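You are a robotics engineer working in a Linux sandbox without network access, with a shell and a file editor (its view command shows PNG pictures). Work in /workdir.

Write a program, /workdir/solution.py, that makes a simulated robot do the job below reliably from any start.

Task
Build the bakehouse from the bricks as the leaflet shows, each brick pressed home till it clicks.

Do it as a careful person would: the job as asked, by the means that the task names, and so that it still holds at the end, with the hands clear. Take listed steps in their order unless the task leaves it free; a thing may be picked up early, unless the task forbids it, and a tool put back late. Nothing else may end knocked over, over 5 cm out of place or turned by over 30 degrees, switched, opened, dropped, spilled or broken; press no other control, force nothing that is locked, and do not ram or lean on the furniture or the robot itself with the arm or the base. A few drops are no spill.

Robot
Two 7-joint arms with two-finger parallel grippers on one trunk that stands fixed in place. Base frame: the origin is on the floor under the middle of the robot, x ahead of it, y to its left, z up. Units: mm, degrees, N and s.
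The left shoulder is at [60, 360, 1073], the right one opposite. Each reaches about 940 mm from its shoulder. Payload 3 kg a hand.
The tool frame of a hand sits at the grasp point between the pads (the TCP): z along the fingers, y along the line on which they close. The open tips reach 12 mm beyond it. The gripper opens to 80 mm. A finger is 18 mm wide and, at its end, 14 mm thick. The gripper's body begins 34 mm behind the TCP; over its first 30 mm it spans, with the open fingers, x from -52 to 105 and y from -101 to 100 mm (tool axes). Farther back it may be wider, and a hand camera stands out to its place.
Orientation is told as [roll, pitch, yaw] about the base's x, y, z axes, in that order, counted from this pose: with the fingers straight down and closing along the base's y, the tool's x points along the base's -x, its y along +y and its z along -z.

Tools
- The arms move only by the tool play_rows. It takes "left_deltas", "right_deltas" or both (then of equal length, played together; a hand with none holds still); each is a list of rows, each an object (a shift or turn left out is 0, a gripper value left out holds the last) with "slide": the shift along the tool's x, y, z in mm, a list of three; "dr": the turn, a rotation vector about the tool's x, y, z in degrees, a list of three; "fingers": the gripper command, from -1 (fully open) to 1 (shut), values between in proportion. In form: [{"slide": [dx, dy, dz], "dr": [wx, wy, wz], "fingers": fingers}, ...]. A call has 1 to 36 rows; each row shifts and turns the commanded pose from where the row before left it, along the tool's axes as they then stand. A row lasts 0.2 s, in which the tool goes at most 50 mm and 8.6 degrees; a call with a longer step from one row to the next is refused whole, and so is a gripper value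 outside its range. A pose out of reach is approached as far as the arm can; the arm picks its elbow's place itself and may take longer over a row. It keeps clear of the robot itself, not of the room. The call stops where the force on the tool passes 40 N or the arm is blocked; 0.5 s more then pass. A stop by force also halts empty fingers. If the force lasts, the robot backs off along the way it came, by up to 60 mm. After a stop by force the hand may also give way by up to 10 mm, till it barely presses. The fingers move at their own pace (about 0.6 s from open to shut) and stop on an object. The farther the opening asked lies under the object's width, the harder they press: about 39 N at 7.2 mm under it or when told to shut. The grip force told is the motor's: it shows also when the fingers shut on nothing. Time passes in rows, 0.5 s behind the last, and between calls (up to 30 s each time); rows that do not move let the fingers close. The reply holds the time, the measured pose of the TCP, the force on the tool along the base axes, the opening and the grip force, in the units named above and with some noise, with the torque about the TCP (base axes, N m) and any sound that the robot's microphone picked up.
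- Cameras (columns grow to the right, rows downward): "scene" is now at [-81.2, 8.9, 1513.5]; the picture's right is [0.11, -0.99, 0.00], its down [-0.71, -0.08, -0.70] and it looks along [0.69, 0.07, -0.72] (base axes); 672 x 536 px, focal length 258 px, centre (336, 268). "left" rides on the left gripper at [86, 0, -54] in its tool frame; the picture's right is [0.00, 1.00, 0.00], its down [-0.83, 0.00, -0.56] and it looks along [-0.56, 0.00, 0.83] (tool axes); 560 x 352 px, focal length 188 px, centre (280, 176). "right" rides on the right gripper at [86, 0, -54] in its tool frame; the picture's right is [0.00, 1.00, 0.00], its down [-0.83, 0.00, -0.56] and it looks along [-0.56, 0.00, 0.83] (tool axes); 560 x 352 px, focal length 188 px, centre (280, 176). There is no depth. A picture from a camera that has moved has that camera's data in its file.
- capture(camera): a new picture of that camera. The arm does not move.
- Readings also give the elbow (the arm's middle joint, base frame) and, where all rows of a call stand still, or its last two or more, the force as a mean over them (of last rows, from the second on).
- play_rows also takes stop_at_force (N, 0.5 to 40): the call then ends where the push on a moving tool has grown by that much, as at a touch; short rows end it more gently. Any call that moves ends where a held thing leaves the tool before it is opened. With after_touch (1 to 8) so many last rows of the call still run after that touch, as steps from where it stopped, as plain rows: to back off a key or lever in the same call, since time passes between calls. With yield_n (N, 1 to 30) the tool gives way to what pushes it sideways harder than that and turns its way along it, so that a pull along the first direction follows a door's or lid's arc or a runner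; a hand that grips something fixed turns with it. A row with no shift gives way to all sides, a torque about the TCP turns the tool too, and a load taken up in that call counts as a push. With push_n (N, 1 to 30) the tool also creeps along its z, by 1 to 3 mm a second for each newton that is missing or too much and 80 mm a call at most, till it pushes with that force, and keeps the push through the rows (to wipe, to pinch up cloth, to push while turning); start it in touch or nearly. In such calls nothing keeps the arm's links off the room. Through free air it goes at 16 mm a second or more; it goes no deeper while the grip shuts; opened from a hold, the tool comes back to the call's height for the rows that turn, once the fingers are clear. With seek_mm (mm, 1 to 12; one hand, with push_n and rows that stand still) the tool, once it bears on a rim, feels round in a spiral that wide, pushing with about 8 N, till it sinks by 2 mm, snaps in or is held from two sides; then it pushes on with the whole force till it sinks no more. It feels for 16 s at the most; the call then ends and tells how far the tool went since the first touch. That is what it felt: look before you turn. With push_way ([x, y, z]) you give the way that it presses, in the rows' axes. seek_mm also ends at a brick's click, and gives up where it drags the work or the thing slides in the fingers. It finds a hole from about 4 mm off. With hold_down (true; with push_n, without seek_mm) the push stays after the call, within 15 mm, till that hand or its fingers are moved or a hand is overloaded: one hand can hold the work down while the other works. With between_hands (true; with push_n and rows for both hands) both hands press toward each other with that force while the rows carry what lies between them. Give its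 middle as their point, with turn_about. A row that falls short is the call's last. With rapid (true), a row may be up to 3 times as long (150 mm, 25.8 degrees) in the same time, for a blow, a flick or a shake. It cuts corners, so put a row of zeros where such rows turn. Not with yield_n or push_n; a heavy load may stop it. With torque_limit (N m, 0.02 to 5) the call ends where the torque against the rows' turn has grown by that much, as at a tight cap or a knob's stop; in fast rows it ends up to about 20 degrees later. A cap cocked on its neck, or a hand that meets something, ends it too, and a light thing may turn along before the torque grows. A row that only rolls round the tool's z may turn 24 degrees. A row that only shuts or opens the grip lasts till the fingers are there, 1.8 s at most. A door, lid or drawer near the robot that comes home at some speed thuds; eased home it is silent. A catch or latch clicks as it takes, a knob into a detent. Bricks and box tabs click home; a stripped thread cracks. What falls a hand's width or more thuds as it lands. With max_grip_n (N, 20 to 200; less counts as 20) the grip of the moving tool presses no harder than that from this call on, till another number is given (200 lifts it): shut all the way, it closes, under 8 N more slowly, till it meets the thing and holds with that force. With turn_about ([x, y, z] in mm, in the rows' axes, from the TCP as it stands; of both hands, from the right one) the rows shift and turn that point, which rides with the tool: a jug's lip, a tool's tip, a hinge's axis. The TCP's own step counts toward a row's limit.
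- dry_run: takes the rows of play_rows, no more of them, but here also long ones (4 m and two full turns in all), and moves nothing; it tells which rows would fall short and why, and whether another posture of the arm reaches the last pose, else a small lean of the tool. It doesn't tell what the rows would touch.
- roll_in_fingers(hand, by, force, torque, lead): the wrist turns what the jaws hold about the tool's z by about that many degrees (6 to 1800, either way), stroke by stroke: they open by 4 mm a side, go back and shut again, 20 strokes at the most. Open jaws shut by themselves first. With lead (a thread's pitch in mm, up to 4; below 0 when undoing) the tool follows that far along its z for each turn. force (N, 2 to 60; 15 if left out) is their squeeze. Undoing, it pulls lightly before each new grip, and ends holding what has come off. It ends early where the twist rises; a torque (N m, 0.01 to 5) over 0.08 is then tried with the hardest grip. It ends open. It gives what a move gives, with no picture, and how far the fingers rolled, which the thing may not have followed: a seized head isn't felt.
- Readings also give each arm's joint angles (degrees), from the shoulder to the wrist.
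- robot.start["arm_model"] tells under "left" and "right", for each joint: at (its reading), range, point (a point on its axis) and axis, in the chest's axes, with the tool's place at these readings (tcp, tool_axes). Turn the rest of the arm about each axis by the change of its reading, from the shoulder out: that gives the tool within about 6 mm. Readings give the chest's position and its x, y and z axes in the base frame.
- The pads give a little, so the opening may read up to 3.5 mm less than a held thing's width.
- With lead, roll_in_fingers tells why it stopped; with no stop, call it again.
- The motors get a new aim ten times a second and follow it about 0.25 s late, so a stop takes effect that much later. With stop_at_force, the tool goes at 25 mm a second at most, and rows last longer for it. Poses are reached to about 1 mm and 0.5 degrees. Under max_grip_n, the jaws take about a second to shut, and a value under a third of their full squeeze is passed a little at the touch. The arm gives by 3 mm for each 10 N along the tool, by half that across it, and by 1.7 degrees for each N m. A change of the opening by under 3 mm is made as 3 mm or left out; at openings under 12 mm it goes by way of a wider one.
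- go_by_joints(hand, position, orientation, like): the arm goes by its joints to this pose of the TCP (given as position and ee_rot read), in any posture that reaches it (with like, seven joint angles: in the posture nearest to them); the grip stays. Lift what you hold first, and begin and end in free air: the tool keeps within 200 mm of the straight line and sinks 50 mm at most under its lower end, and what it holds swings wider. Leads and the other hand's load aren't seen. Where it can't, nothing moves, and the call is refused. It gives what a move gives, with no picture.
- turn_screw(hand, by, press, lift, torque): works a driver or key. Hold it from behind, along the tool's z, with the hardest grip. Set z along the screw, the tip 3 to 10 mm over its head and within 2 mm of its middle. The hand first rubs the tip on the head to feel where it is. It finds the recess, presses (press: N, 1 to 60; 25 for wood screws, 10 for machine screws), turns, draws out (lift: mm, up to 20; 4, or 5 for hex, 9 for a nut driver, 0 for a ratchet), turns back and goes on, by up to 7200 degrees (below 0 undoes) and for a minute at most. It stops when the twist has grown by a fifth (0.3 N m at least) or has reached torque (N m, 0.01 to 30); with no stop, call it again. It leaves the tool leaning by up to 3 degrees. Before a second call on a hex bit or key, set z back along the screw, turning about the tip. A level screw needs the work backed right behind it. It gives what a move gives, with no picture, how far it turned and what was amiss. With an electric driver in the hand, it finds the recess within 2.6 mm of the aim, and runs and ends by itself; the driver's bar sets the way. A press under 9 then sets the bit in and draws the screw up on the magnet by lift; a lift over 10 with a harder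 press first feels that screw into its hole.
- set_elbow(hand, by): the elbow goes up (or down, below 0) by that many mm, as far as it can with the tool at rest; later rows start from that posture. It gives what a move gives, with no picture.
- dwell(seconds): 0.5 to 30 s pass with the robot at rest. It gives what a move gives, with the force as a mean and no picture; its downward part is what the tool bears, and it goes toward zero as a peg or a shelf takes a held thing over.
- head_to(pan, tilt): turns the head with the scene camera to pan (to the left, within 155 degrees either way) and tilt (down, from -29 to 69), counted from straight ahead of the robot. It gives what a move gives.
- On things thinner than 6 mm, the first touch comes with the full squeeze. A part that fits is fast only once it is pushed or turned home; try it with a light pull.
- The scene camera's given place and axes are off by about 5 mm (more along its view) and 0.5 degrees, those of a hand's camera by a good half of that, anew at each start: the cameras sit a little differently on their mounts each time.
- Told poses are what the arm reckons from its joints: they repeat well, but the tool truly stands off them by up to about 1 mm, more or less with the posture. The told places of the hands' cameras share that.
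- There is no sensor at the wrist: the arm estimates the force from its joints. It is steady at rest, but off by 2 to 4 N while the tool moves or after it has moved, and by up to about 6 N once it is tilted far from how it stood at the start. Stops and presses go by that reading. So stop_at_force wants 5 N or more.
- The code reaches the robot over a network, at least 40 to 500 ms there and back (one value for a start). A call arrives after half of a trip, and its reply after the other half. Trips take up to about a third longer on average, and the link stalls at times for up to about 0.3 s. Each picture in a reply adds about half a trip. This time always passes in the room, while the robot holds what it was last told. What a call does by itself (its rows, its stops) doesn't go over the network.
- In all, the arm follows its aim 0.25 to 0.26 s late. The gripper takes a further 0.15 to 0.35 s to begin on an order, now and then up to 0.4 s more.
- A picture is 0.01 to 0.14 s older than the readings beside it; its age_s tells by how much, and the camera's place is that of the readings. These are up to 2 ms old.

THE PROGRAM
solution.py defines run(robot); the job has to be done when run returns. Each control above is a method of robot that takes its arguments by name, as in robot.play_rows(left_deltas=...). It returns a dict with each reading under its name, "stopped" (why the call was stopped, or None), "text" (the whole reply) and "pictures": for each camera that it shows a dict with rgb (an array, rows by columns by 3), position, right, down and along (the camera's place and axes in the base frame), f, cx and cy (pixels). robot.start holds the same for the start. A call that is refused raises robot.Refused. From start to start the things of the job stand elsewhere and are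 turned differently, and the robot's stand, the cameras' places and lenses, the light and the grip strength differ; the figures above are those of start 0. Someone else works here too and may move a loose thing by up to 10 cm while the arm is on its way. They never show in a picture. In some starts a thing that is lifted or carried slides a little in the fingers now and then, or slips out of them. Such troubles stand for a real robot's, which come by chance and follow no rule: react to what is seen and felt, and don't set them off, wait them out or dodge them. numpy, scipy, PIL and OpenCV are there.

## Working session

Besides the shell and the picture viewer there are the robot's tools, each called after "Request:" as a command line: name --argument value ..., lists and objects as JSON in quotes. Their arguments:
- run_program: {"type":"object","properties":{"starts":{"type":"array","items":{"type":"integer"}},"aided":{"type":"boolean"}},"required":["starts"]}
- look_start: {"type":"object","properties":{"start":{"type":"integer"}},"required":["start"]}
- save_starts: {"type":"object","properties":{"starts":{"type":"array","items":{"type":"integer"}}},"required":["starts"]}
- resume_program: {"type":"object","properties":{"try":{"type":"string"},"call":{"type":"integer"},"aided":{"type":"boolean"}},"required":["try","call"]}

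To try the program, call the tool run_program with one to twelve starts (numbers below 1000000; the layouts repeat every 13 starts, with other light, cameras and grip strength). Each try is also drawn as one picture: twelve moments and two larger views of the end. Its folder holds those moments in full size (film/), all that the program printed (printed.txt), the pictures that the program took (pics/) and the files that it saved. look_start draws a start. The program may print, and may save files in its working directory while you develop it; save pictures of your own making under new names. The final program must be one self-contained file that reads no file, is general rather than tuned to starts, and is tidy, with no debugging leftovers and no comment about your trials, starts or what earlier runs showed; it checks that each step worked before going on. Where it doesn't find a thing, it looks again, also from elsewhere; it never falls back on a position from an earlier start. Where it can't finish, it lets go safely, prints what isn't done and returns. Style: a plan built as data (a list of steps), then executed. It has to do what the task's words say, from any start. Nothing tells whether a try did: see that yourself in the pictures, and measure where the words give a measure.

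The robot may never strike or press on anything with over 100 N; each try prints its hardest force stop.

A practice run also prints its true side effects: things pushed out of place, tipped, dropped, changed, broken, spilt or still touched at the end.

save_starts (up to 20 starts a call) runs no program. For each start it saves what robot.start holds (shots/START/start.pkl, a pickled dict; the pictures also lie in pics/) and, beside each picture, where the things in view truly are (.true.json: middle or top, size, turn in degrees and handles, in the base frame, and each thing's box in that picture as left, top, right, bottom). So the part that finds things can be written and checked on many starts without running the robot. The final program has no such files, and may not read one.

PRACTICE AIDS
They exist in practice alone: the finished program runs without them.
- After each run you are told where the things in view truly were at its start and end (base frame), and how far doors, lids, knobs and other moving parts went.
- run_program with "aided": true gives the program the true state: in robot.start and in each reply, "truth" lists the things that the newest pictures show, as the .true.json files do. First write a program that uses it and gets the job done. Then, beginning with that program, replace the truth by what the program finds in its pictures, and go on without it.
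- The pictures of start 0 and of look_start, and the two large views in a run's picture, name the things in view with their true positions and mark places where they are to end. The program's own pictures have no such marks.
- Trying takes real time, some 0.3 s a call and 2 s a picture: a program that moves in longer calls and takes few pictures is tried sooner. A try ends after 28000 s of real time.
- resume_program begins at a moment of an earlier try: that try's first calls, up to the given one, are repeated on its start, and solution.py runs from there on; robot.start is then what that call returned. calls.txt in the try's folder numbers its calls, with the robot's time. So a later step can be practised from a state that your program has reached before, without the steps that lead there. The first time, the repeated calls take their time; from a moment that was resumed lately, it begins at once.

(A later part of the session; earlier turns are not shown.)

```bash
cd /workdir && cat src/c_arm.py src/d_map.py
```

```text
# ------------------------------------------------------------------------------------------
# The arms

DOWN = pose(turn=(0, 180, 0))
OPEN, SHUT, TIP = 80.0, 0.0, 12.5
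ROW_SHIFT, ROW_TURN, ROWS_PER_CALL = 40.0, 8.0, 36
PUSHES = (15, 27, 27)
HOME, ENGAGED, LED_IN = 1.5, 2.2, 3.4  # a part less high than this over its seat is home, fast, or over its studs


class Trouble(Exception):
    """A move or a check failed; the step may be tried again."""


def hand_pose(xyz, yaw, tilt=0.0):
    """At yaw 0 the camera is on the robot's side of the fingers; a tilt raises the camera."""
    return flat(*xyz, yaw) @ pose(turn=(0, tilt, 0)) @ DOWN


def heading(tool):
    return np.degrees(np.arctan2(-tool[1, 0] - tool[0, 1], tool[1, 1] - tool[0, 0]))


def yaw_and_lean(tool):
    """Splits a hand's orientation into a turn about the vertical and a lean in the turned axes."""
    return heading(tool), six(flat(0, 0, 0, -heading(tool)) @ tool @ DOWN)[3:]


class Arm:
    """One arm with its gripper and its camera. aim is the pose that it was last told, load what it holds."""

    WRIST_REACH, ROLL_MIDDLE, ROLL_RANGE = 714.0, -45.0, 152.0

    def __init__(self, robot, side):
        self.robot, self.side = robot, side
        self.sign = 1 if side == "left" else -1
        self.shoulder = np.add(robot.start["chest position"], (60, 360 * self.sign, 0))
        self.home = hand_pose(self.shoulder + (580, 120 * self.sign, -100), -33 * self.sign)
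        self.mount, self.load, self.lost = np.eye(4), None, None
        self.reply, self.heard = robot.start, Counter()
        self.aim = self.tool

    def call(self, control, **arguments):
        """Uses a control of the robot, keeps its readings and counts the sounds."""
        try:
            self.reply = {**self.reply, **getattr(self.robot, control)(**arguments)}
        except self.robot.Refused as refusal:
            self.aim = self.tool
            raise Trouble(f"the {self.side} arm refused a move ({refusal})") from None
        for line in self.reply["text"].splitlines():
            if "heard" in line:
                self.heard.update({sound: line.count(sound) for sound in ("click", "pop")})

    @property
    def tool(self):
        turn = Rotation.from_euler("xyz", self.reply[self.side + "_ee_rot"], degrees=True)
        return pose(self.reply[self.side + "_position"], turn.as_rotvec(degrees=True)) @ DOWN

    @property
    def width(self):
        return self.reply[self.side + "_width"]

    def spans(self, kind):
        """Whether the fingers stand as far apart as when they grip a part by its sides."""
        return abs(self.width - (2 * kind.half[1] - 0.8)) < 2

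    @property
    def give(self):
        """How far the hand gives way for each newton from below: in the tool, and about shoulder and elbow."""
        tool, up = self.tool, np.array([0, 0, 1.0])
        give = 0.15 * (up + tool[2, 2] * tool[:3, 2])
        for pivot, stiffness in ((self.shoulder, 2.6e6), (self.reply[self.side + "_elbow"], 2.1e6)):
            lever = tool[:3, 3] - pivot
            give += np.cross(np.cross(lever, up), lever) / stiffness
        return give

    @property
    def twisted(self):
        """Whether the arm has drifted out of its natural posture, in which no shoulder joint nears its end."""
        joints = self.reply[self.side + "_joint angles"]
        return joints[1] < 3 or abs(joints[0] + self.sign * self.azimuth(self.aim[:3, 3])) > 70

    def azimuth(self, points):
        return np.degrees(np.arctan2(points[..., 1] - self.shoulder[1], points[..., 0] - self.shoulder[0]))

    def roll(self, tool, shifts=0):
        """How far the last joint stands from the middle of its range."""
        return wrap(self.sign * (heading(tool) - self.azimuth(tool[:3, 3] + shifts)) - self.ROLL_MIDDLE)

    def spare_reach(self, tool, shifts=0):
        flange = tool[:3, 3] + shifts - 207 * tool[:3, 2] - self.shoulder
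        along = flange @ tool[:3, 2]
        return self.WRIST_REACH - np.hypot(np.sqrt((flange ** 2).sum(-1) - along ** 2) - 88, along)

    def reaches(self, tool, shifts=0, spare=0):
        """Whether the arm can take a pose, or that pose under each of several shifts."""
        return (self.spare_reach(tool, shifts) >= spare) & (abs(self.roll(tool, shifts)) <= self.ROLL_RANGE - spare / 2)

    def drawn_in(self, tool):
        """The pose, shifted toward the shoulder if it lies beyond reach."""
        inward = np.r_[(self.shoulder - tool[:3, 3])[:2], 0]
        while self.spare_reach(tool) < 0:
            tool = shifted(tool, 2 * inward / norm(inward))
        return tool

    def way(self, start, goal, step=ROW_SHIFT):
        """Poses from start to goal, one a row, turning the way that the last joint allows."""
        (yaw, lean), (_, last_lean) = yaw_and_lean(start), yaw_and_lean(goal)
        swing = self.azimuth(goal[:3, 3]) - self.azimuth(start[:3, 3])
        turn = self.sign * (self.roll(goal) - self.roll(start)) + swing
        shift = goal[:3, 3] - start[:3, 3]
        count = int(max(norm(shift) / step, np.hypot(turn, norm(last_lean - lean)) / ROW_TURN)) + 1
        return [flat(*(start[:3, 3] + s * shift), yaw + s * turn) @ pose(turn=lean + s * (last_lean - lean)) @ DOWN
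                for s in np.arange(1, count + 1) / count]

    def route(self, start, goal, step=ROW_SHIFT):
        """The way from start to goal, bent toward the shoulder where it would lead beyond reach."""
        poses = [start]
        for tool in self.way(start, goal, step):
            poses += self.way(poses[-1], self.drawn_in(tool), step + 5)
        return poses[1:]

    def play(self, poses, width=None, pressing=False, **options):
        """Runs through poses, one a row; tells whether the hand ended where it was aimed."""
        rows = []
        for goal in poses[:ROWS_PER_CALL]:
            step = six(inv(self.aim) @ goal).round(3)
            rows.append({"slide": step[:3].tolist(), "dr": step[3:].tolist()})
            self.aim = goal
        if width is not None:
            rows[0]["fingers"] = float(np.clip(1 - width / 40, -1, 1))
        self.call("play_rows", **{self.side + "_deltas": rows}, **options)
        off = six(inv(self.aim) @ self.tool)
        done = not self.reply["stopped"] and (pressing or norm(off[:3]) < 2.5 and norm(off[3:]) < 1.5)
        if not done:
            self.aim = self.tool
        if self.load and self.width < 5:
            self.lost, self.load = self.load.kind, None
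            raise Trouble(f"the {self.lost.name} has left the fingers")
        return done

    def move(self, *goals, width=None):
        """Goes through free air by way of the goals; falling a little short is made up for once."""
        poses = self.route(self.aim, goals[0])
        for goal in goals[1:]:
            poses += poses[-1:] + self.route(poses[-1], goal)
        for first in range(0, len(poses), ROWS_PER_CALL):
            batch = poses[first:first + ROWS_PER_CALL]
            if self.play(batch, width):
                continue
            if not self.reply["stopped"] and norm(self.aim[:3, 3] - batch[-1][:3, 3]) < 40:
                self.play(self.way(self.aim, batch[-1]))
            if self.reply["stopped"] or norm(six(inv(batch[-1]) @ self.tool)) > 6:
                raise Trouble(f"the {self.side} hand didn't get where it was sent")

    def swing_home(self):
        """Goes home in the natural posture, from high over the table."""
        self.call("go_by_joints", hand=self.side, position=self.home[:3, 3].tolist(),
                  orientation=[0, 0, heading(self.home)], like=[-12, 15, 0, 110, 0, 55, -45])
        self.aim = self.tool

    def feel(self, goal):
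        """Goes down to a goal, the last bit slowly; tells whether the hand touched something on the way."""
        self.aim = self.tool
        near = shifted(goal, (0, 0, np.clip(self.aim[2, 3] - goal[2, 3], 0, 6)))
        poses = self.way(self.aim, near, 5) + self.way(near, goal, 2)
        for first in range(0, len(poses), ROWS_PER_CALL):
            if not self.play(poses[first:first + ROWS_PER_CALL], stop_at_force=7):
                break
        if not self.reply["stopped"] and norm(six(inv(goal) @ self.tool)) > 6:
            raise Trouble(f"the {self.side} hand didn't get all the way down")
        return bool(self.reply["stopped"])

    def settle(self, goal, swing):
        """Gets to a nearby goal precisely. The joints stick on small steps, so every try swings out first."""
        aim = goal @ inv(self.tool) @ self.aim
        for _ in range(5):
            out = shifted(aim, swing) @ flat(0, 0, 0, 2)
            if not self.play([out, out, aim, aim]) and self.reply["stopped"]:
                raise Trouble(f"the {self.side} hand met something")
            miss = six(inv(self.tool) @ goal)
            if norm(miss[:3]) < 0.3 and norm(miss[3:]) < 0.35:
                return
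            aim = aim @ pose(0.8 * miss[:3], 0.8 * miss[3:])

    def bear(self, rest, force):
        """Presses straight down with a force, or eases off at 0. rest is the aim at which the hand just touches."""
        touch, goal = (shifted(rest, -push * self.give) for push in (0, force))
        poses = self.way(self.aim, touch, 2.5) if self.aim[2, 3] > touch[2, 3] else []
        poses += self.way(poses[-1] if poses else self.aim, goal, 2.5)
        return self.play(poses + [goal] * 2, pressing=True)

    def wipe(self, poses):
        """Runs through poses while pressing lightly downward."""
        self.play(poses, push_n=7, push_way=(-self.aim[2, :3]).tolist())
        self.aim = self.tool

    def push_home(self, height):
        """Presses until it clicks with the hand at a height, or as hard as is safe, and eases off again.
        Returns how far over that height the hand stayed, and whether it clicked."""
        clicks, rest, gap = self.heard["click"], shifted(self.aim, (0, 0, height - self.tool[2, 3])), 1.0
        for force in PUSHES:
            stopped = not self.bear(shifted(rest, (0, 0, gap)), force)
            gap = self.tool[2, 3] - height
            if stopped or gap < -LED_IN or self.heard["click"] > clicks and gap < ENGAGED:
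                break
        if not stopped:
            self.bear(shifted(rest, (0, 0, gap)), 0)
        return self.tool[2, 3] - height, self.heard["click"] > clicks

    def rise(self, height):
        self.move(shifted(self.aim, (0, 0, height)))

    def set_fingers(self, width, squeeze=200):
        self.play([self.aim], width, max_grip_n=squeeze)

    def look(self):
        self.call("capture", camera=self.side)
        return View(self.reply["pictures"][self.side], self.mount, self.width)

    def overhead(self, place, height):
        """The pose from which the camera looks straight down on a place, or as nearly as the arm reaches."""
        yaw, distance = self.azimuth(np.asarray(place)), max(norm(place - self.shoulder[:2]) - 40, 610)
        return self.drawn_in(hand_pose(carry(flat(*self.shoulder[:2], height, yaw), (distance, 0, 0)), yaw + 180, 35))
# ------------------------------------------------------------------------------------------
# What is on the table

HAND_BODY = [corners((-22, 22), (-102, 102), (-100, -33)), corners((-53, -20), (-17, 17), (-80, -41)),
             corners((20, 106), (-15, 15), (-100, -46)), corners((-55, 55), (-55, 55), (-220, -100))]
WRIST = corners((-175, 175), (-140, 140), (-420, -195))  # comes down low when the hand leans far over
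HAND_AXES = np.array([(1, 0, 0), (0, 1, 0), (0, 0, 1), (0, 0.8, 0.6), (0, -0.8, 0.6)])


def hand_pieces(width):
    return np.array(finger_pieces(width) + HAND_BODY)


def footprint(kind, at):
    return hull(carry(at, kind.box))


def distance_between(one, other):
    """The distance between two convex polygons, at least; below 0 where they overlap."""
    edges = np.concatenate([polygon - np.roll(polygon, 1, 0) for polygon in (one, other)])
    normals = edges[:, ::-1] * (1, -1) / (norm(edges, axis=1, keepdims=True) + 1e-9)
    a, b = one @ normals.T, other @ normals.T
    return np.maximum(a.min(0) - b.max(0), b.min(0) - a.max(0)).max()


class Obstacles:
    """Things as convex columns, which a hand that comes from above has to stay clear of."""

    def __init__(self, things):
        things = list(things) or [(UNKNOWN, flat(0, 0, -1e4))]
        self.points = np.array([carry(at, kind.column) for kind, at in things])
        self.axes = np.array([np.r_[at[:3, :3].T, [at[:3, :3] @ kind.slant]] for kind, at in things])
        self.own = np.einsum("npi,nai->nap", self.points, self.axes)

    def gaps(self, tool, pieces):
        """Each obstacle's least distance from pieces that ride with the tool."""
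        def apart(a, b):
            return np.maximum(a.min(-1) - b.max(-1), b.min(-1) - a.max(-1)).max(-1)

        pieces = carry(tool, np.r_[pieces, [WRIST]] if tool[2, 2] > -0.94 else pieces)
        hand_axes = HAND_AXES @ tool[:3, :3].T
        by_hand = apart((hand_axes @ pieces.transpose(0, 2, 1))[:, None], hand_axes @ self.points.transpose(0, 2, 1))
        by_own = apart(self.axes @ pieces.transpose(0, 2, 1)[:, None], self.own)
        return np.maximum(by_hand, by_own).min(0)

    def gap(self, tool, pieces):
        return self.gaps(tool, pieces).min()


class Slab:
    """A strip of what stands leaning back beyond the free table top: the leaflet."""

    column = np.array([(x, y, z) for y in (-20, 20)
                       for x, z in ((0, -200), (400, -200), (400, 300), (120, 300), (0, 0))], float)
    slant = np.array([-300, 0, 120]) / np.hypot(300, 120)


class Item:
    """Something loose on the table, with what the pictures so far took it for.
    It is wanted if it has been matched with a part that is still to be built in."""

    def __init__(self, sighting):
        self.votes, self.poses, self.wanted = Counter(), {}, False
        self.add(sighting)

    def add(self, sighting):
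        trust = (sighting.score - 0.6) * (0.15 if sighting.cut else 1)
        merit = trust * (300 / sighting.distance) ** 2
        self.votes = Counter({kind: 0.9 * votes for kind, votes in self.votes.items()})
        self.votes[sighting.kind] += min(trust, merit)
        if merit > 0.6 * self.poses.get(sighting.kind.shape, (0,))[0]:
            self.poses[sighting.kind.shape] = (merit, sighting.pose)
        self.kind = max(self.votes, key=self.votes.get)

    def belief(self, kind):
        """How likely it is of a kind; a part of the same shape may have been taken for it."""
        alike = min(0.1, sum(votes for other, votes in self.votes.items() if other.shape == kind.shape))
        return (self.votes[kind] + alike) / (sum(self.votes.values()) + 0.3)

    @property
    def pose(self):
        return self.poses[self.kind.shape][1]

    @pose.setter
    def pose(self, at):
        """Takes a close measurement, which outweighs far sightings."""
        self.poses = dict.fromkeys([*self.poses, self.kind.shape], (2.0, at))

    @property
    def footprint(self):
        return footprint(self.kind, self.pose)


class TableMap:
    """The table's height, where its top has been seen, and the loose things on it."""

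    CORNER, CELL, SHAPE = np.array([300.0, -900.0]), 5.0, (200, 360)

    def __init__(self, height):
        self.height = height
        self.top = np.zeros(self.SHAPE[::-1], np.uint8)
        self.items = []

    def cells(self, points):
        return np.int32(np.round((points - self.CORNER) / self.CELL))

    def note(self, view, covered):
        """Brings the map up to date with a picture; returns each item with its sighting in it."""
        hidden = view.blind | covered
        bare = (view.family == TABLE) & ~hidden
        laid = view.from_above(opened(bare, 3), self.height, self.CORNER, self.SHAPE, self.CELL)
        reach = cv2.circle(np.zeros_like(self.top), self.cells(view.eye[:2]).tolist(),
                           int(2.5 * (view.eye[2] - self.height) / self.CELL), 1, -1)
        self.top |= (laid > 0.9) & (reach > 0)
        for item in list(self.items):
            core = view.cover([carry(item.pose, corners((-5, 5), (-5, 5), (2, min(item.kind.height, 9))))])
            if (core & bare).sum() > max(5, 0.7 * core.sum()):
                self.items.remove(item)
        seen = {}
        for sighting in sight_parts(view, self.height, hidden):
            outline = footprint(sighting.kind, sighting.pose)
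            middle = sighting.pose[:2, 3]
            same = [item for item in self.items if item not in seen and distance_between(item.footprint, outline) < -6]
            if same:
                item = min(same, key=lambda item: norm(item.pose[:2, 3] - middle))
                item.add(sighting)
            else:
                item = Item(sighting)
                self.items.append(item)
            seen[item] = sighting
        for item in seen:
            self.drop_doubles(item)
        return {item: sighting for item, sighting in seen.items() if item in self.items}

    def drop_doubles(self, item):
        """Of two items in one place, the one with less support goes."""
        for other in list(self.items):
            if other is not item and item in self.items and distance_between(item.footprint, other.footprint) < -12:
                self.items.remove(min(item, other, key=lambda one: max(one.votes.values())))

    def mark(self, outline):
        """Counts an outline as table top. What was seen deep inside it was a part of the house."""
        cv2.fillConvexPoly(self.top, self.cells(outline), 1)
        self.items = [item for item in self.items if distance_between(item.footprint, outline) > -8]

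    def known_top(self):
        """The table top, with the gaps that things on it leave closed."""
        top = self.top.copy()
        for item in self.items:
            cv2.fillConvexPoly(top, self.cells(item.footprint), 1)
        return cv2.morphologyEx(top, cv2.MORPH_CLOSE, disc(7))

    def backdrop(self):
        """Slabs along the far end of the known top."""
        top, slabs = self.known_top(), []
        for row in range(0, self.SHAPE[1], 8):
            filled = np.r_[top[row:row + 8].all(0), False]
            if filled.sum() > 20:
                first = np.argmax(filled)
                x, y = self.CORNER + self.CELL * np.array([first + np.argmin(filled[first:]), row + 3.5])
                slabs.append((Slab, flat(x, y, self.height)))
        return slabs
```

```bash
cd /workdir && cat src/e_planner.py
```

```text
# ------------------------------------------------------------------------------------------
# Deciding what to do next

Grip = namedtuple("Grip", "hand tilt cost")
Pick = namedtuple("Pick", "cost arm start grip")
Carry = namedtuple("Carry", "arm item hand start goal step")
Drag = namedtuple("Drag", "arm item hand width shift")
FINGER_ROOM, MOAT, EASY_REACH = 4.5, 22.0, 10.0
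TIP_GAP = {ORANGE: 2.7, BEAM: 1.0, ROOF: 3.0, YELLOW: 3.0}


def opening(kind):
    return 2 * (kind.half[1] + FINGER_ROOM)


def tip_drop(tilt):
    """How far the lowest edge of tilted finger tips lies under the TCP."""
    return TIP * np.cos(np.radians(tilt)) + 9 * abs(np.sin(np.radians(tilt)))


@lru_cache(None)
def grips_of(kind):
    """Hand poses in a part's frame. The fingers close across its width, their tips above the studs it will sit on."""
    grips = []
    itself = Obstacles([(kind, np.eye(4))])
    slope = kind.form == "slope"
    offsets = (0,) if kind is ROUND else (0, -24, 24) if kind.half[0] > 40 else (0, -4, 4)
    for turn, tilt, offset in product((0, 180) if slope else (0,), (0, 15, -15, 25, 35, 45), offsets):
        gap = min(TIP_GAP.get(kind, 6.5), 3 if tilt > 15 else np.inf)
        hand = hand_pose((offset - 4 * (kind is ROOF), 0, gap + tip_drop(tilt)), turn, tilt)
        if itself.gap(hand, np.array(HAND_BODY)) > 1.5:
            grips.append(Grip(hand, tilt, abs(tilt) / 10 + (tilt < 0) + abs(offset) / 6))
    return grips


def backed_off(hand):
    """The pose from which the hand takes its last look at what it will grip."""
    return hand @ pose((0, 0, -55))


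class Planner:
    """Knows the table and the house so far, and picks the next carry or drag."""

    def __init__(self, arms, table):
        self.arms, self.table = arms, table
        self.base = None
        self.built = []

    @property
    def remaining(self):
        return PLAN[len(self.built):]

    @property
    def loose(self):
        return [item for item in self.table.items if item is not self.base]

    def house(self, base, steps):
        return [(step.kind, base @ step.at) for step in steps]

    def obstacles(self, without=None, base=None, steps=None):
        things = [(item.kind, item.pose) for item in self.loose if item is not without] + self.table.backdrop()
        if self.base and without is not self.base:
            base = self.base.pose if base is None else base
            things += [(BASE, base)] + self.house(base, self.built if steps is None else steps)
        return Obstacles(things)

    def identify(self):
        """Shares the parts that are still to come out among the loose items, as best fits their looks."""
        items, kinds = self.loose, [step.kind for step in self.remaining] + [BASE] * (self.base is None)
        beliefs = np.reshape([item.belief(kind) for item in items for kind in kinds], (len(items), len(kinds)))
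        matches = dict(zip(*linear_sum_assignment(beliefs, maximize=True)))
        for i, item in enumerate(items):
            item.wanted = i in matches and beliefs[i, matches[i]] > 0.1
            item.kind = kinds[matches[i]] if item.wanted else max(item.votes, key=item.votes.get)

    def items_of(self, kind):
        """The items taken for a kind, the nearest to the plate first."""
        items = [item for item in self.loose if item.wanted and item.kind is kind]
        return sorted(items, key=lambda item: norm((item.pose - self.base.pose)[:2, 3])) if self.base else items

    def step_for(self, item):
        return next((step for step in self.remaining if item.wanted and step.kind is item.kind), None)

    @staticmethod
    @lru_cache(None)
    def fittings(index):
        """For each grip that clears the house at a step: its cost, and the part's and the hand's pose on the plate."""
        step = PLAN[index]
        house = Obstacles((earlier.kind, earlier.at) for earlier in PLAN[:index]
                          if earlier.at[2, 3] + earlier.kind.height > step.at[2, 3] + 1)
        pieces = hand_pieces(opening(step.kind))
        result = {}
        for grip in grips_of(step.kind):
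            if abs(grip.tilt) <= (0 if step.kind in (BEAM, ROOF) else 15) and abs(grip.hand[0, 3]) < 10:
                for at in step.kind.stances(step.at):
                    gap = house.gap(at @ grip.hand, pieces)
                    if gap > 2.5:
                        result.setdefault(id(grip), []).append((8 / gap, at, at @ grip.hand))
        return result

    def picks(self, kind, at, obstacles):
        """The ways in which a part that lies at a pose can be gripped, the best first."""
        picks, pieces = [], hand_pieces(opening(kind))
        for start, grip in product(kind.stances(at), grips_of(kind)):
            hand = start @ grip.hand
            arms = [arm for arm in self.arms if arm.reaches(hand) and arm.reaches(backed_off(hand))]
            gap = obstacles.gap(hand, pieces) if arms else 0
            for arm in arms if gap > 1 else ():
                stay = min(norm(six(inv(arm.aim) @ backed_off(hand))) / 100, 0.8)
                strain = max(0, 1.5 - arm.spare_reach(hand) / 20) + (arm.roll(hand) / arm.ROLL_RANGE) ** 6
                picks.append(Pick(grip.cost + 5 / gap + stay + 0.5 * strain, arm, start, grip))
        return sorted(picks, key=lambda pick: pick.cost)

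    def direct(self, item, at, step, base, steps):
        """The carry from a pose straight to a step's place, if there is one."""
        fittings = self.fittings(next(i for i, other in enumerate(PLAN) if other is step))
        best = (np.inf, None)
        for pick in self.picks(step.kind, at, self.obstacles(item, base, steps)):
            for cost, goal, hand in fittings.get(id(pick.grip), ()):
                hand = base @ hand
                if pick.cost + cost < best[0] and pick.arm.reaches(hand, spare=EASY_REACH):
                    cost += pick.cost + (pick.arm.roll(hand) / pick.arm.ROLL_RANGE) ** 4
                    if cost < best[0]:
                        best = (cost, Carry(pick.arm, item, pick.start @ pick.grip.hand, pick.start, goal, step))
        return best[1]

    def placers(self, index, base, shifts=0, spare=0):
        """For each arm, whether it reaches a step's place."""
        hands = [hand for options in self.fittings(index).values() for _, _, hand in options]
        return np.array([np.any([arm.reaches(base @ hand, shifts, EASY_REACH + spare) for hand in hands], 0)
                         for arm in self.arms])

    def in_the_way(self, item, shift):
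        """The other things that lie on an item's way, or too near where it ends."""
        goal = item.footprint + shift[:2]
        way = hull(np.r_[item.footprint, goal])
        return [other for other in self.loose if other is not item and (
            distance_between(other.footprint, goal) < MOAT - 8 * (not shift.any())
            or shift.any() and distance_between(other.footprint, way) < 8)]

    def on_the_top(self, outline, shifts):
        """For each shift, whether an outline lies well within the table top."""
        inside = cv2.distanceTransform(self.table.known_top(), cv2.DIST_L2, 3) * self.table.CELL
        cells = np.clip(self.table.cells(outline + shifts[:, None, :2]), 0, np.subtract(self.table.SHAPE, 1))
        return inside[cells[..., 1], cells[..., 0]].min(1) > 20

    def site_shift(self):
        """Where to the base plate is best slid so that the arms can build on it with the fewest extra moves."""
        shifts = np.array([(x, y, 0) for x in range(-300, 101, 20) for y in range(-400, 401, 20)], float)
        moved = shifts.any(1)
        cost = np.where(moved & ~self.on_the_top(self.base.footprint, shifts), np.inf, moved + norm(shifts, axis=1) / 300)
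        taken = []
        for index in range(len(self.built), len(PLAN)):
            can = self.placers(index, self.base.pose, shifts, 14 * moved)
            item = next((item for item in self.items_of(PLAN[index].kind) if item not in taken), None)
            taken.append(item)
            far = np.array([norm(item.pose[:2, 3] - arm.shoulder[:2]) if item else 0 for arm in self.arms])
            extra = (far > 770) * (1.0 if far.min() < 770 else 0.5 * (far > far.min()))
            cost += np.where(can, extra[:, None], np.inf).min(0)
        best = (np.inf, None)
        for i in np.argsort(cost):
            if cost[i] >= best[0]:
                break
            total = cost[i] + len(self.in_the_way(self.base, shifts[i]))
            if total < best[0]:
                best = (total, shifts[i])
        return best[1]

    def spots(self, item, site):
        """Free poses on the table for a part, the nearest first; they keep clear of the plate and its way."""
        others = [other.footprint for other in self.loose if other is not item]
        plate = footprint(BASE, site)
        zones = [(outline, 26) for outline in others] + [(plate, 50), (hull(np.r_[plate, self.base.footprint]), 24)]
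        free = self.table.known_top()
        for outline, _ in zones:
            cv2.fillConvexPoly(free, self.table.cells(outline), 0)
        room = cv2.distanceTransform(free, cv2.DIST_L2, 3)[::3, ::3] * self.table.CELL
        rows, columns = np.nonzero(room > 22 + min(item.kind.half))
        places = self.table.CORNER + 3 * self.table.CELL * np.c_[columns, rows]
        cost = norm(places - item.pose[:2, 3], axis=1) - 2 * np.minimum(room[rows, columns], 35 + max(item.kind.half))
        nearest = np.min([norm(places - arm.shoulder[:2], axis=1) for arm in self.arms], 0)
        for i in np.argsort(cost):
            for turn in (0, 30, -30, 60, -60, 90, -90, 135, -135, 180) if 480 < nearest[i] < 745 else ():
                at = flat(*places[i], self.table.height, yaw_of(item.pose) + turn)
                outline = footprint(item.kind, at)
                if ((turn or norm(places[i] - item.pose[:2, 3]) > 15)
                        and all(distance_between(outline, zone) > margin for zone, margin in zones)):
                    yield at

    def set_aside(self, item, site, picks=None, avoid=None):
        """A carry to a free spot: one from which the part can be built in later, if there is any."""
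        step, obstacles = self.step_for(item), self.obstacles(item)
        picks = self.picks(item.kind, item.pose, obstacles) if picks is None else picks
        if not picks:
            return None
        index = next((i for i, other in enumerate(PLAN) if other is step), None)
        placers = [arm for arm, can in zip(self.arms, self.placers(index, site)) if can] if step else self.arms
        pieces, fallback, tries = hand_pieces(opening(item.kind)), None, 0
        for at in self.spots(item, site):
            near = any(norm(at[:2, 3] - arm.shoulder[:2]) < 755 for arm in placers)
            if (fallback and not near) or (avoid is not None and distance_between(footprint(item.kind, at), avoid) < 24):
                continue
            for pick in picks[:12]:
                goal = at @ inv(item.pose) @ pick.start
                hand = goal @ pick.grip.hand
                if pick.arm.reaches(hand, spare=EASY_REACH) and obstacles.gap(hand, pieces) > 5:
                    move = Carry(pick.arm, item, pick.start @ pick.grip.hand, pick.start, goal, None)
                    if step is None or near and self.direct(item, at, step, site, PLAN[:index]):
                        return move
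                    fallback, tries = fallback or move, tries + near
                    break
            if tries > 150:
                break
        return fallback

    def shelf_for(self, arm, item):
        """A free pose on the table for the part that an arm holds."""
        obstacles, pieces = self.obstacles(), hand_pieces(opening(item.kind))
        for at in self.spots(item, self.base.pose):
            hand = at @ inv(arm.load.at)
            if arm.reaches(hand, spare=EASY_REACH) and obstacles.gap(hand, pieces) > 5:
                return at
        raise Trouble(f"there is no free spot for the {item.kind.name}")

    def pressing(self, step):
        """An arm and a pose on the plate that put shut fingers on a part's studs, unless these are covered."""
        kind, options = step.kind, []
        top = carry(step.at, (10.5 - kind.half[0] if kind.form == "slope" else 0, 0, kind.height + STUD_HEIGHT))
        higher = Obstacles((other.kind, other.at) for other in self.built if other.at[2, 3] + other.kind.height > top[2])
        for arm, tilt, yaw in product(self.arms, (0, 15, 25, 35), (0, 180, 90, 270)):
            local = hand_pose(top + (0, 0, tip_drop(tilt)), yaw, tilt)
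            hand = self.base.pose @ local
            if (higher.gap(local, hand_pieces(SHUT)) > 0.5 and arm.reaches(hand, spare=EASY_REACH / 2)
                    and arm.reaches(backed_off(hand))):
                away = min(norm(six(inv(arm.aim) @ hand)) / 100, 2)
                options.append((tilt / 10 + (yaw % 180 > 0) + away, arm, local))
        return min(options, key=lambda option: option[0])[1:] if options else None

    def drag(self, item, shift):
        """A way to slide an item by pressing the finger tips on it."""
        if item is self.base:
            width, points = 56, [(u, v) for u in (0, -40, 40) for v in (0, -28, 28)]
            things = self.house(item.pose, self.built)
        else:
            width, points = SHUT, [(10.5 - item.kind.half[0] if item.kind.form == "slope" else 0, 0)]
            things = []
            lever = carry(inv(item.pose), carry(item.pose, (*points[0], 0)) + 11 * shift / norm(shift))
            if (abs(lever[:2]) > item.kind.half).any():
                return None
        pieces, others, own = hand_pieces(width), self.obstacles(item), Obstacles(things)
        best = (np.inf, None)
        for arm, point, tilt, yaw in product(self.arms, points, (0, 15, 25, 35, 45, 50), range(0, 360, 15)):
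            place = carry(item.pose, (*point, item.kind.height + STUD_HEIGHT + tip_drop(tilt)))
            hand = hand_pose(place, yaw_of(item.pose) + yaw, tilt)
            tips = carry(inv(item.pose) @ hand, [(0, side * (width / 2 + 7), 0) for side in (-1, 1)])
            cost = (tilt / 15 + norm(point) / 30 + (arm.roll(hand) / arm.ROLL_RANGE) ** 4
                    + max(0, 1.5 - arm.spare_reach(hand) / 10)
                    + min(norm(six(inv(arm.aim) @ backed_off(hand))) / 100, 0.8))
            if (cost < best[0] and (item is not self.base or (abs(tips[:, :2]) < np.subtract(BASE.half, 6)).all())
                    and arm.reaches(hand, np.array([0 * shift, shift])).all() and arm.reaches(backed_off(hand))
                    and own.gap(hand, pieces) > 4
                    and all(others.gap(shifted(hand, s * shift), pieces) > 2 for s in np.linspace(0, 1, 9))):
                best = (cost, Drag(arm, item, hand, width, shift))
        return best[1]

    def slide_free(self, item, site):
        """Slides a part that no grip gets at to where one does, or first clears its way."""
        options, plate = [], self.base.footprint
        fixed = Obstacles(self.table.backdrop() + [(BASE, self.base.pose)] + self.house(self.base.pose, PLAN))
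        for angle, length in product(range(0, 360, 15), (40, 60, 80, 110)):
            shift = length * np.array([np.cos(np.radians(angle)), np.sin(np.radians(angle)), 0])
            way = hull(np.r_[item.footprint, item.footprint + shift[:2]])
            if (distance_between(way, plate) > min(10, distance_between(item.footprint, plate) - 1)
                    and self.on_the_top(item.footprint, shift[None])[0]
                    and any(pick.arm.reaches(pick.start @ pick.grip.hand, spare=2 * EASY_REACH)
                            for pick in self.picks(item.kind, shifted(item.pose, shift), fixed))):
                blockers = self.in_the_way(item, shift)
                options.append((len(blockers), length, abs(angle - 180), shift, blockers, way))
        for _, _, _, shift, blockers, way in sorted(options, key=lambda option: option[:3]):
            move = self.set_aside(blockers[0], site, avoid=way) if blockers else self.drag(item, shift)
            if move:
                return move
        return None

    def move_away(self, item, site):
        """Any move that gets a part toward a better spot: a carry, clearing its neighbours, or a drag."""
        move = self.set_aside(item, site)
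        fixed = Obstacles(self.table.backdrop() + [(BASE, self.base.pose)] + self.house(self.base.pose, self.built))
        if move is None and self.picks(item.kind, item.pose, fixed):
            room = footprint(UNKNOWN, item.pose @ np.diag([3.0, 3.0, 1, 1]))
            near = sorted((other for other in self.loose if other is not item and distance_between(other.footprint, room) < 20),
                          key=lambda other: distance_between(other.footprint, item.footprint))
            move = next(filter(None, (self.set_aside(other, site, avoid=room) for other in near)), None)
        return move or self.slide_free(item, site)

    def gets_harder(self, item):
        """Whether the growing house would hinder a pick: next to it, or so far off that the wrist passes low."""
        if distance_between(item.footprint, self.base.footprint) < 110:
            if not self.picks(item.kind, item.pose, self.obstacles(item, steps=PLAN[:len(self.built) + 1])):
                return True
        return (min(norm((item.pose[:3, 3] - arm.shoulder)[:2]) for arm in self.arms) > 760
                and all(pick.grip.tilt > 15 for pick in self.picks(item.kind, item.pose, Obstacles([]))))

    def next_move(self, item):
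        """The next thing to do toward building an item in as the next step."""
        shift = self.site_shift()
        if shift is None:
            return None
        site = shifted(self.base.pose, shift)
        blockers = self.in_the_way(self.base, shift)
        blockers.sort(key=lambda other: min(norm(other.pose[:3, 3] - arm.aim[:3, 3]) for arm in self.arms))
        move = next(filter(None, (self.move_away(other, site) for other in blockers)), None)
        if move or shift.any():
            return move or self.drag(self.base, shift)
        for other in self.loose:
            if other is not item and other.wanted and self.gets_harder(other):
                move = move or self.move_away(other, site)
        return move or self.direct(item, item.pose, self.remaining[0], site, self.built) or self.move_away(item, site)
```

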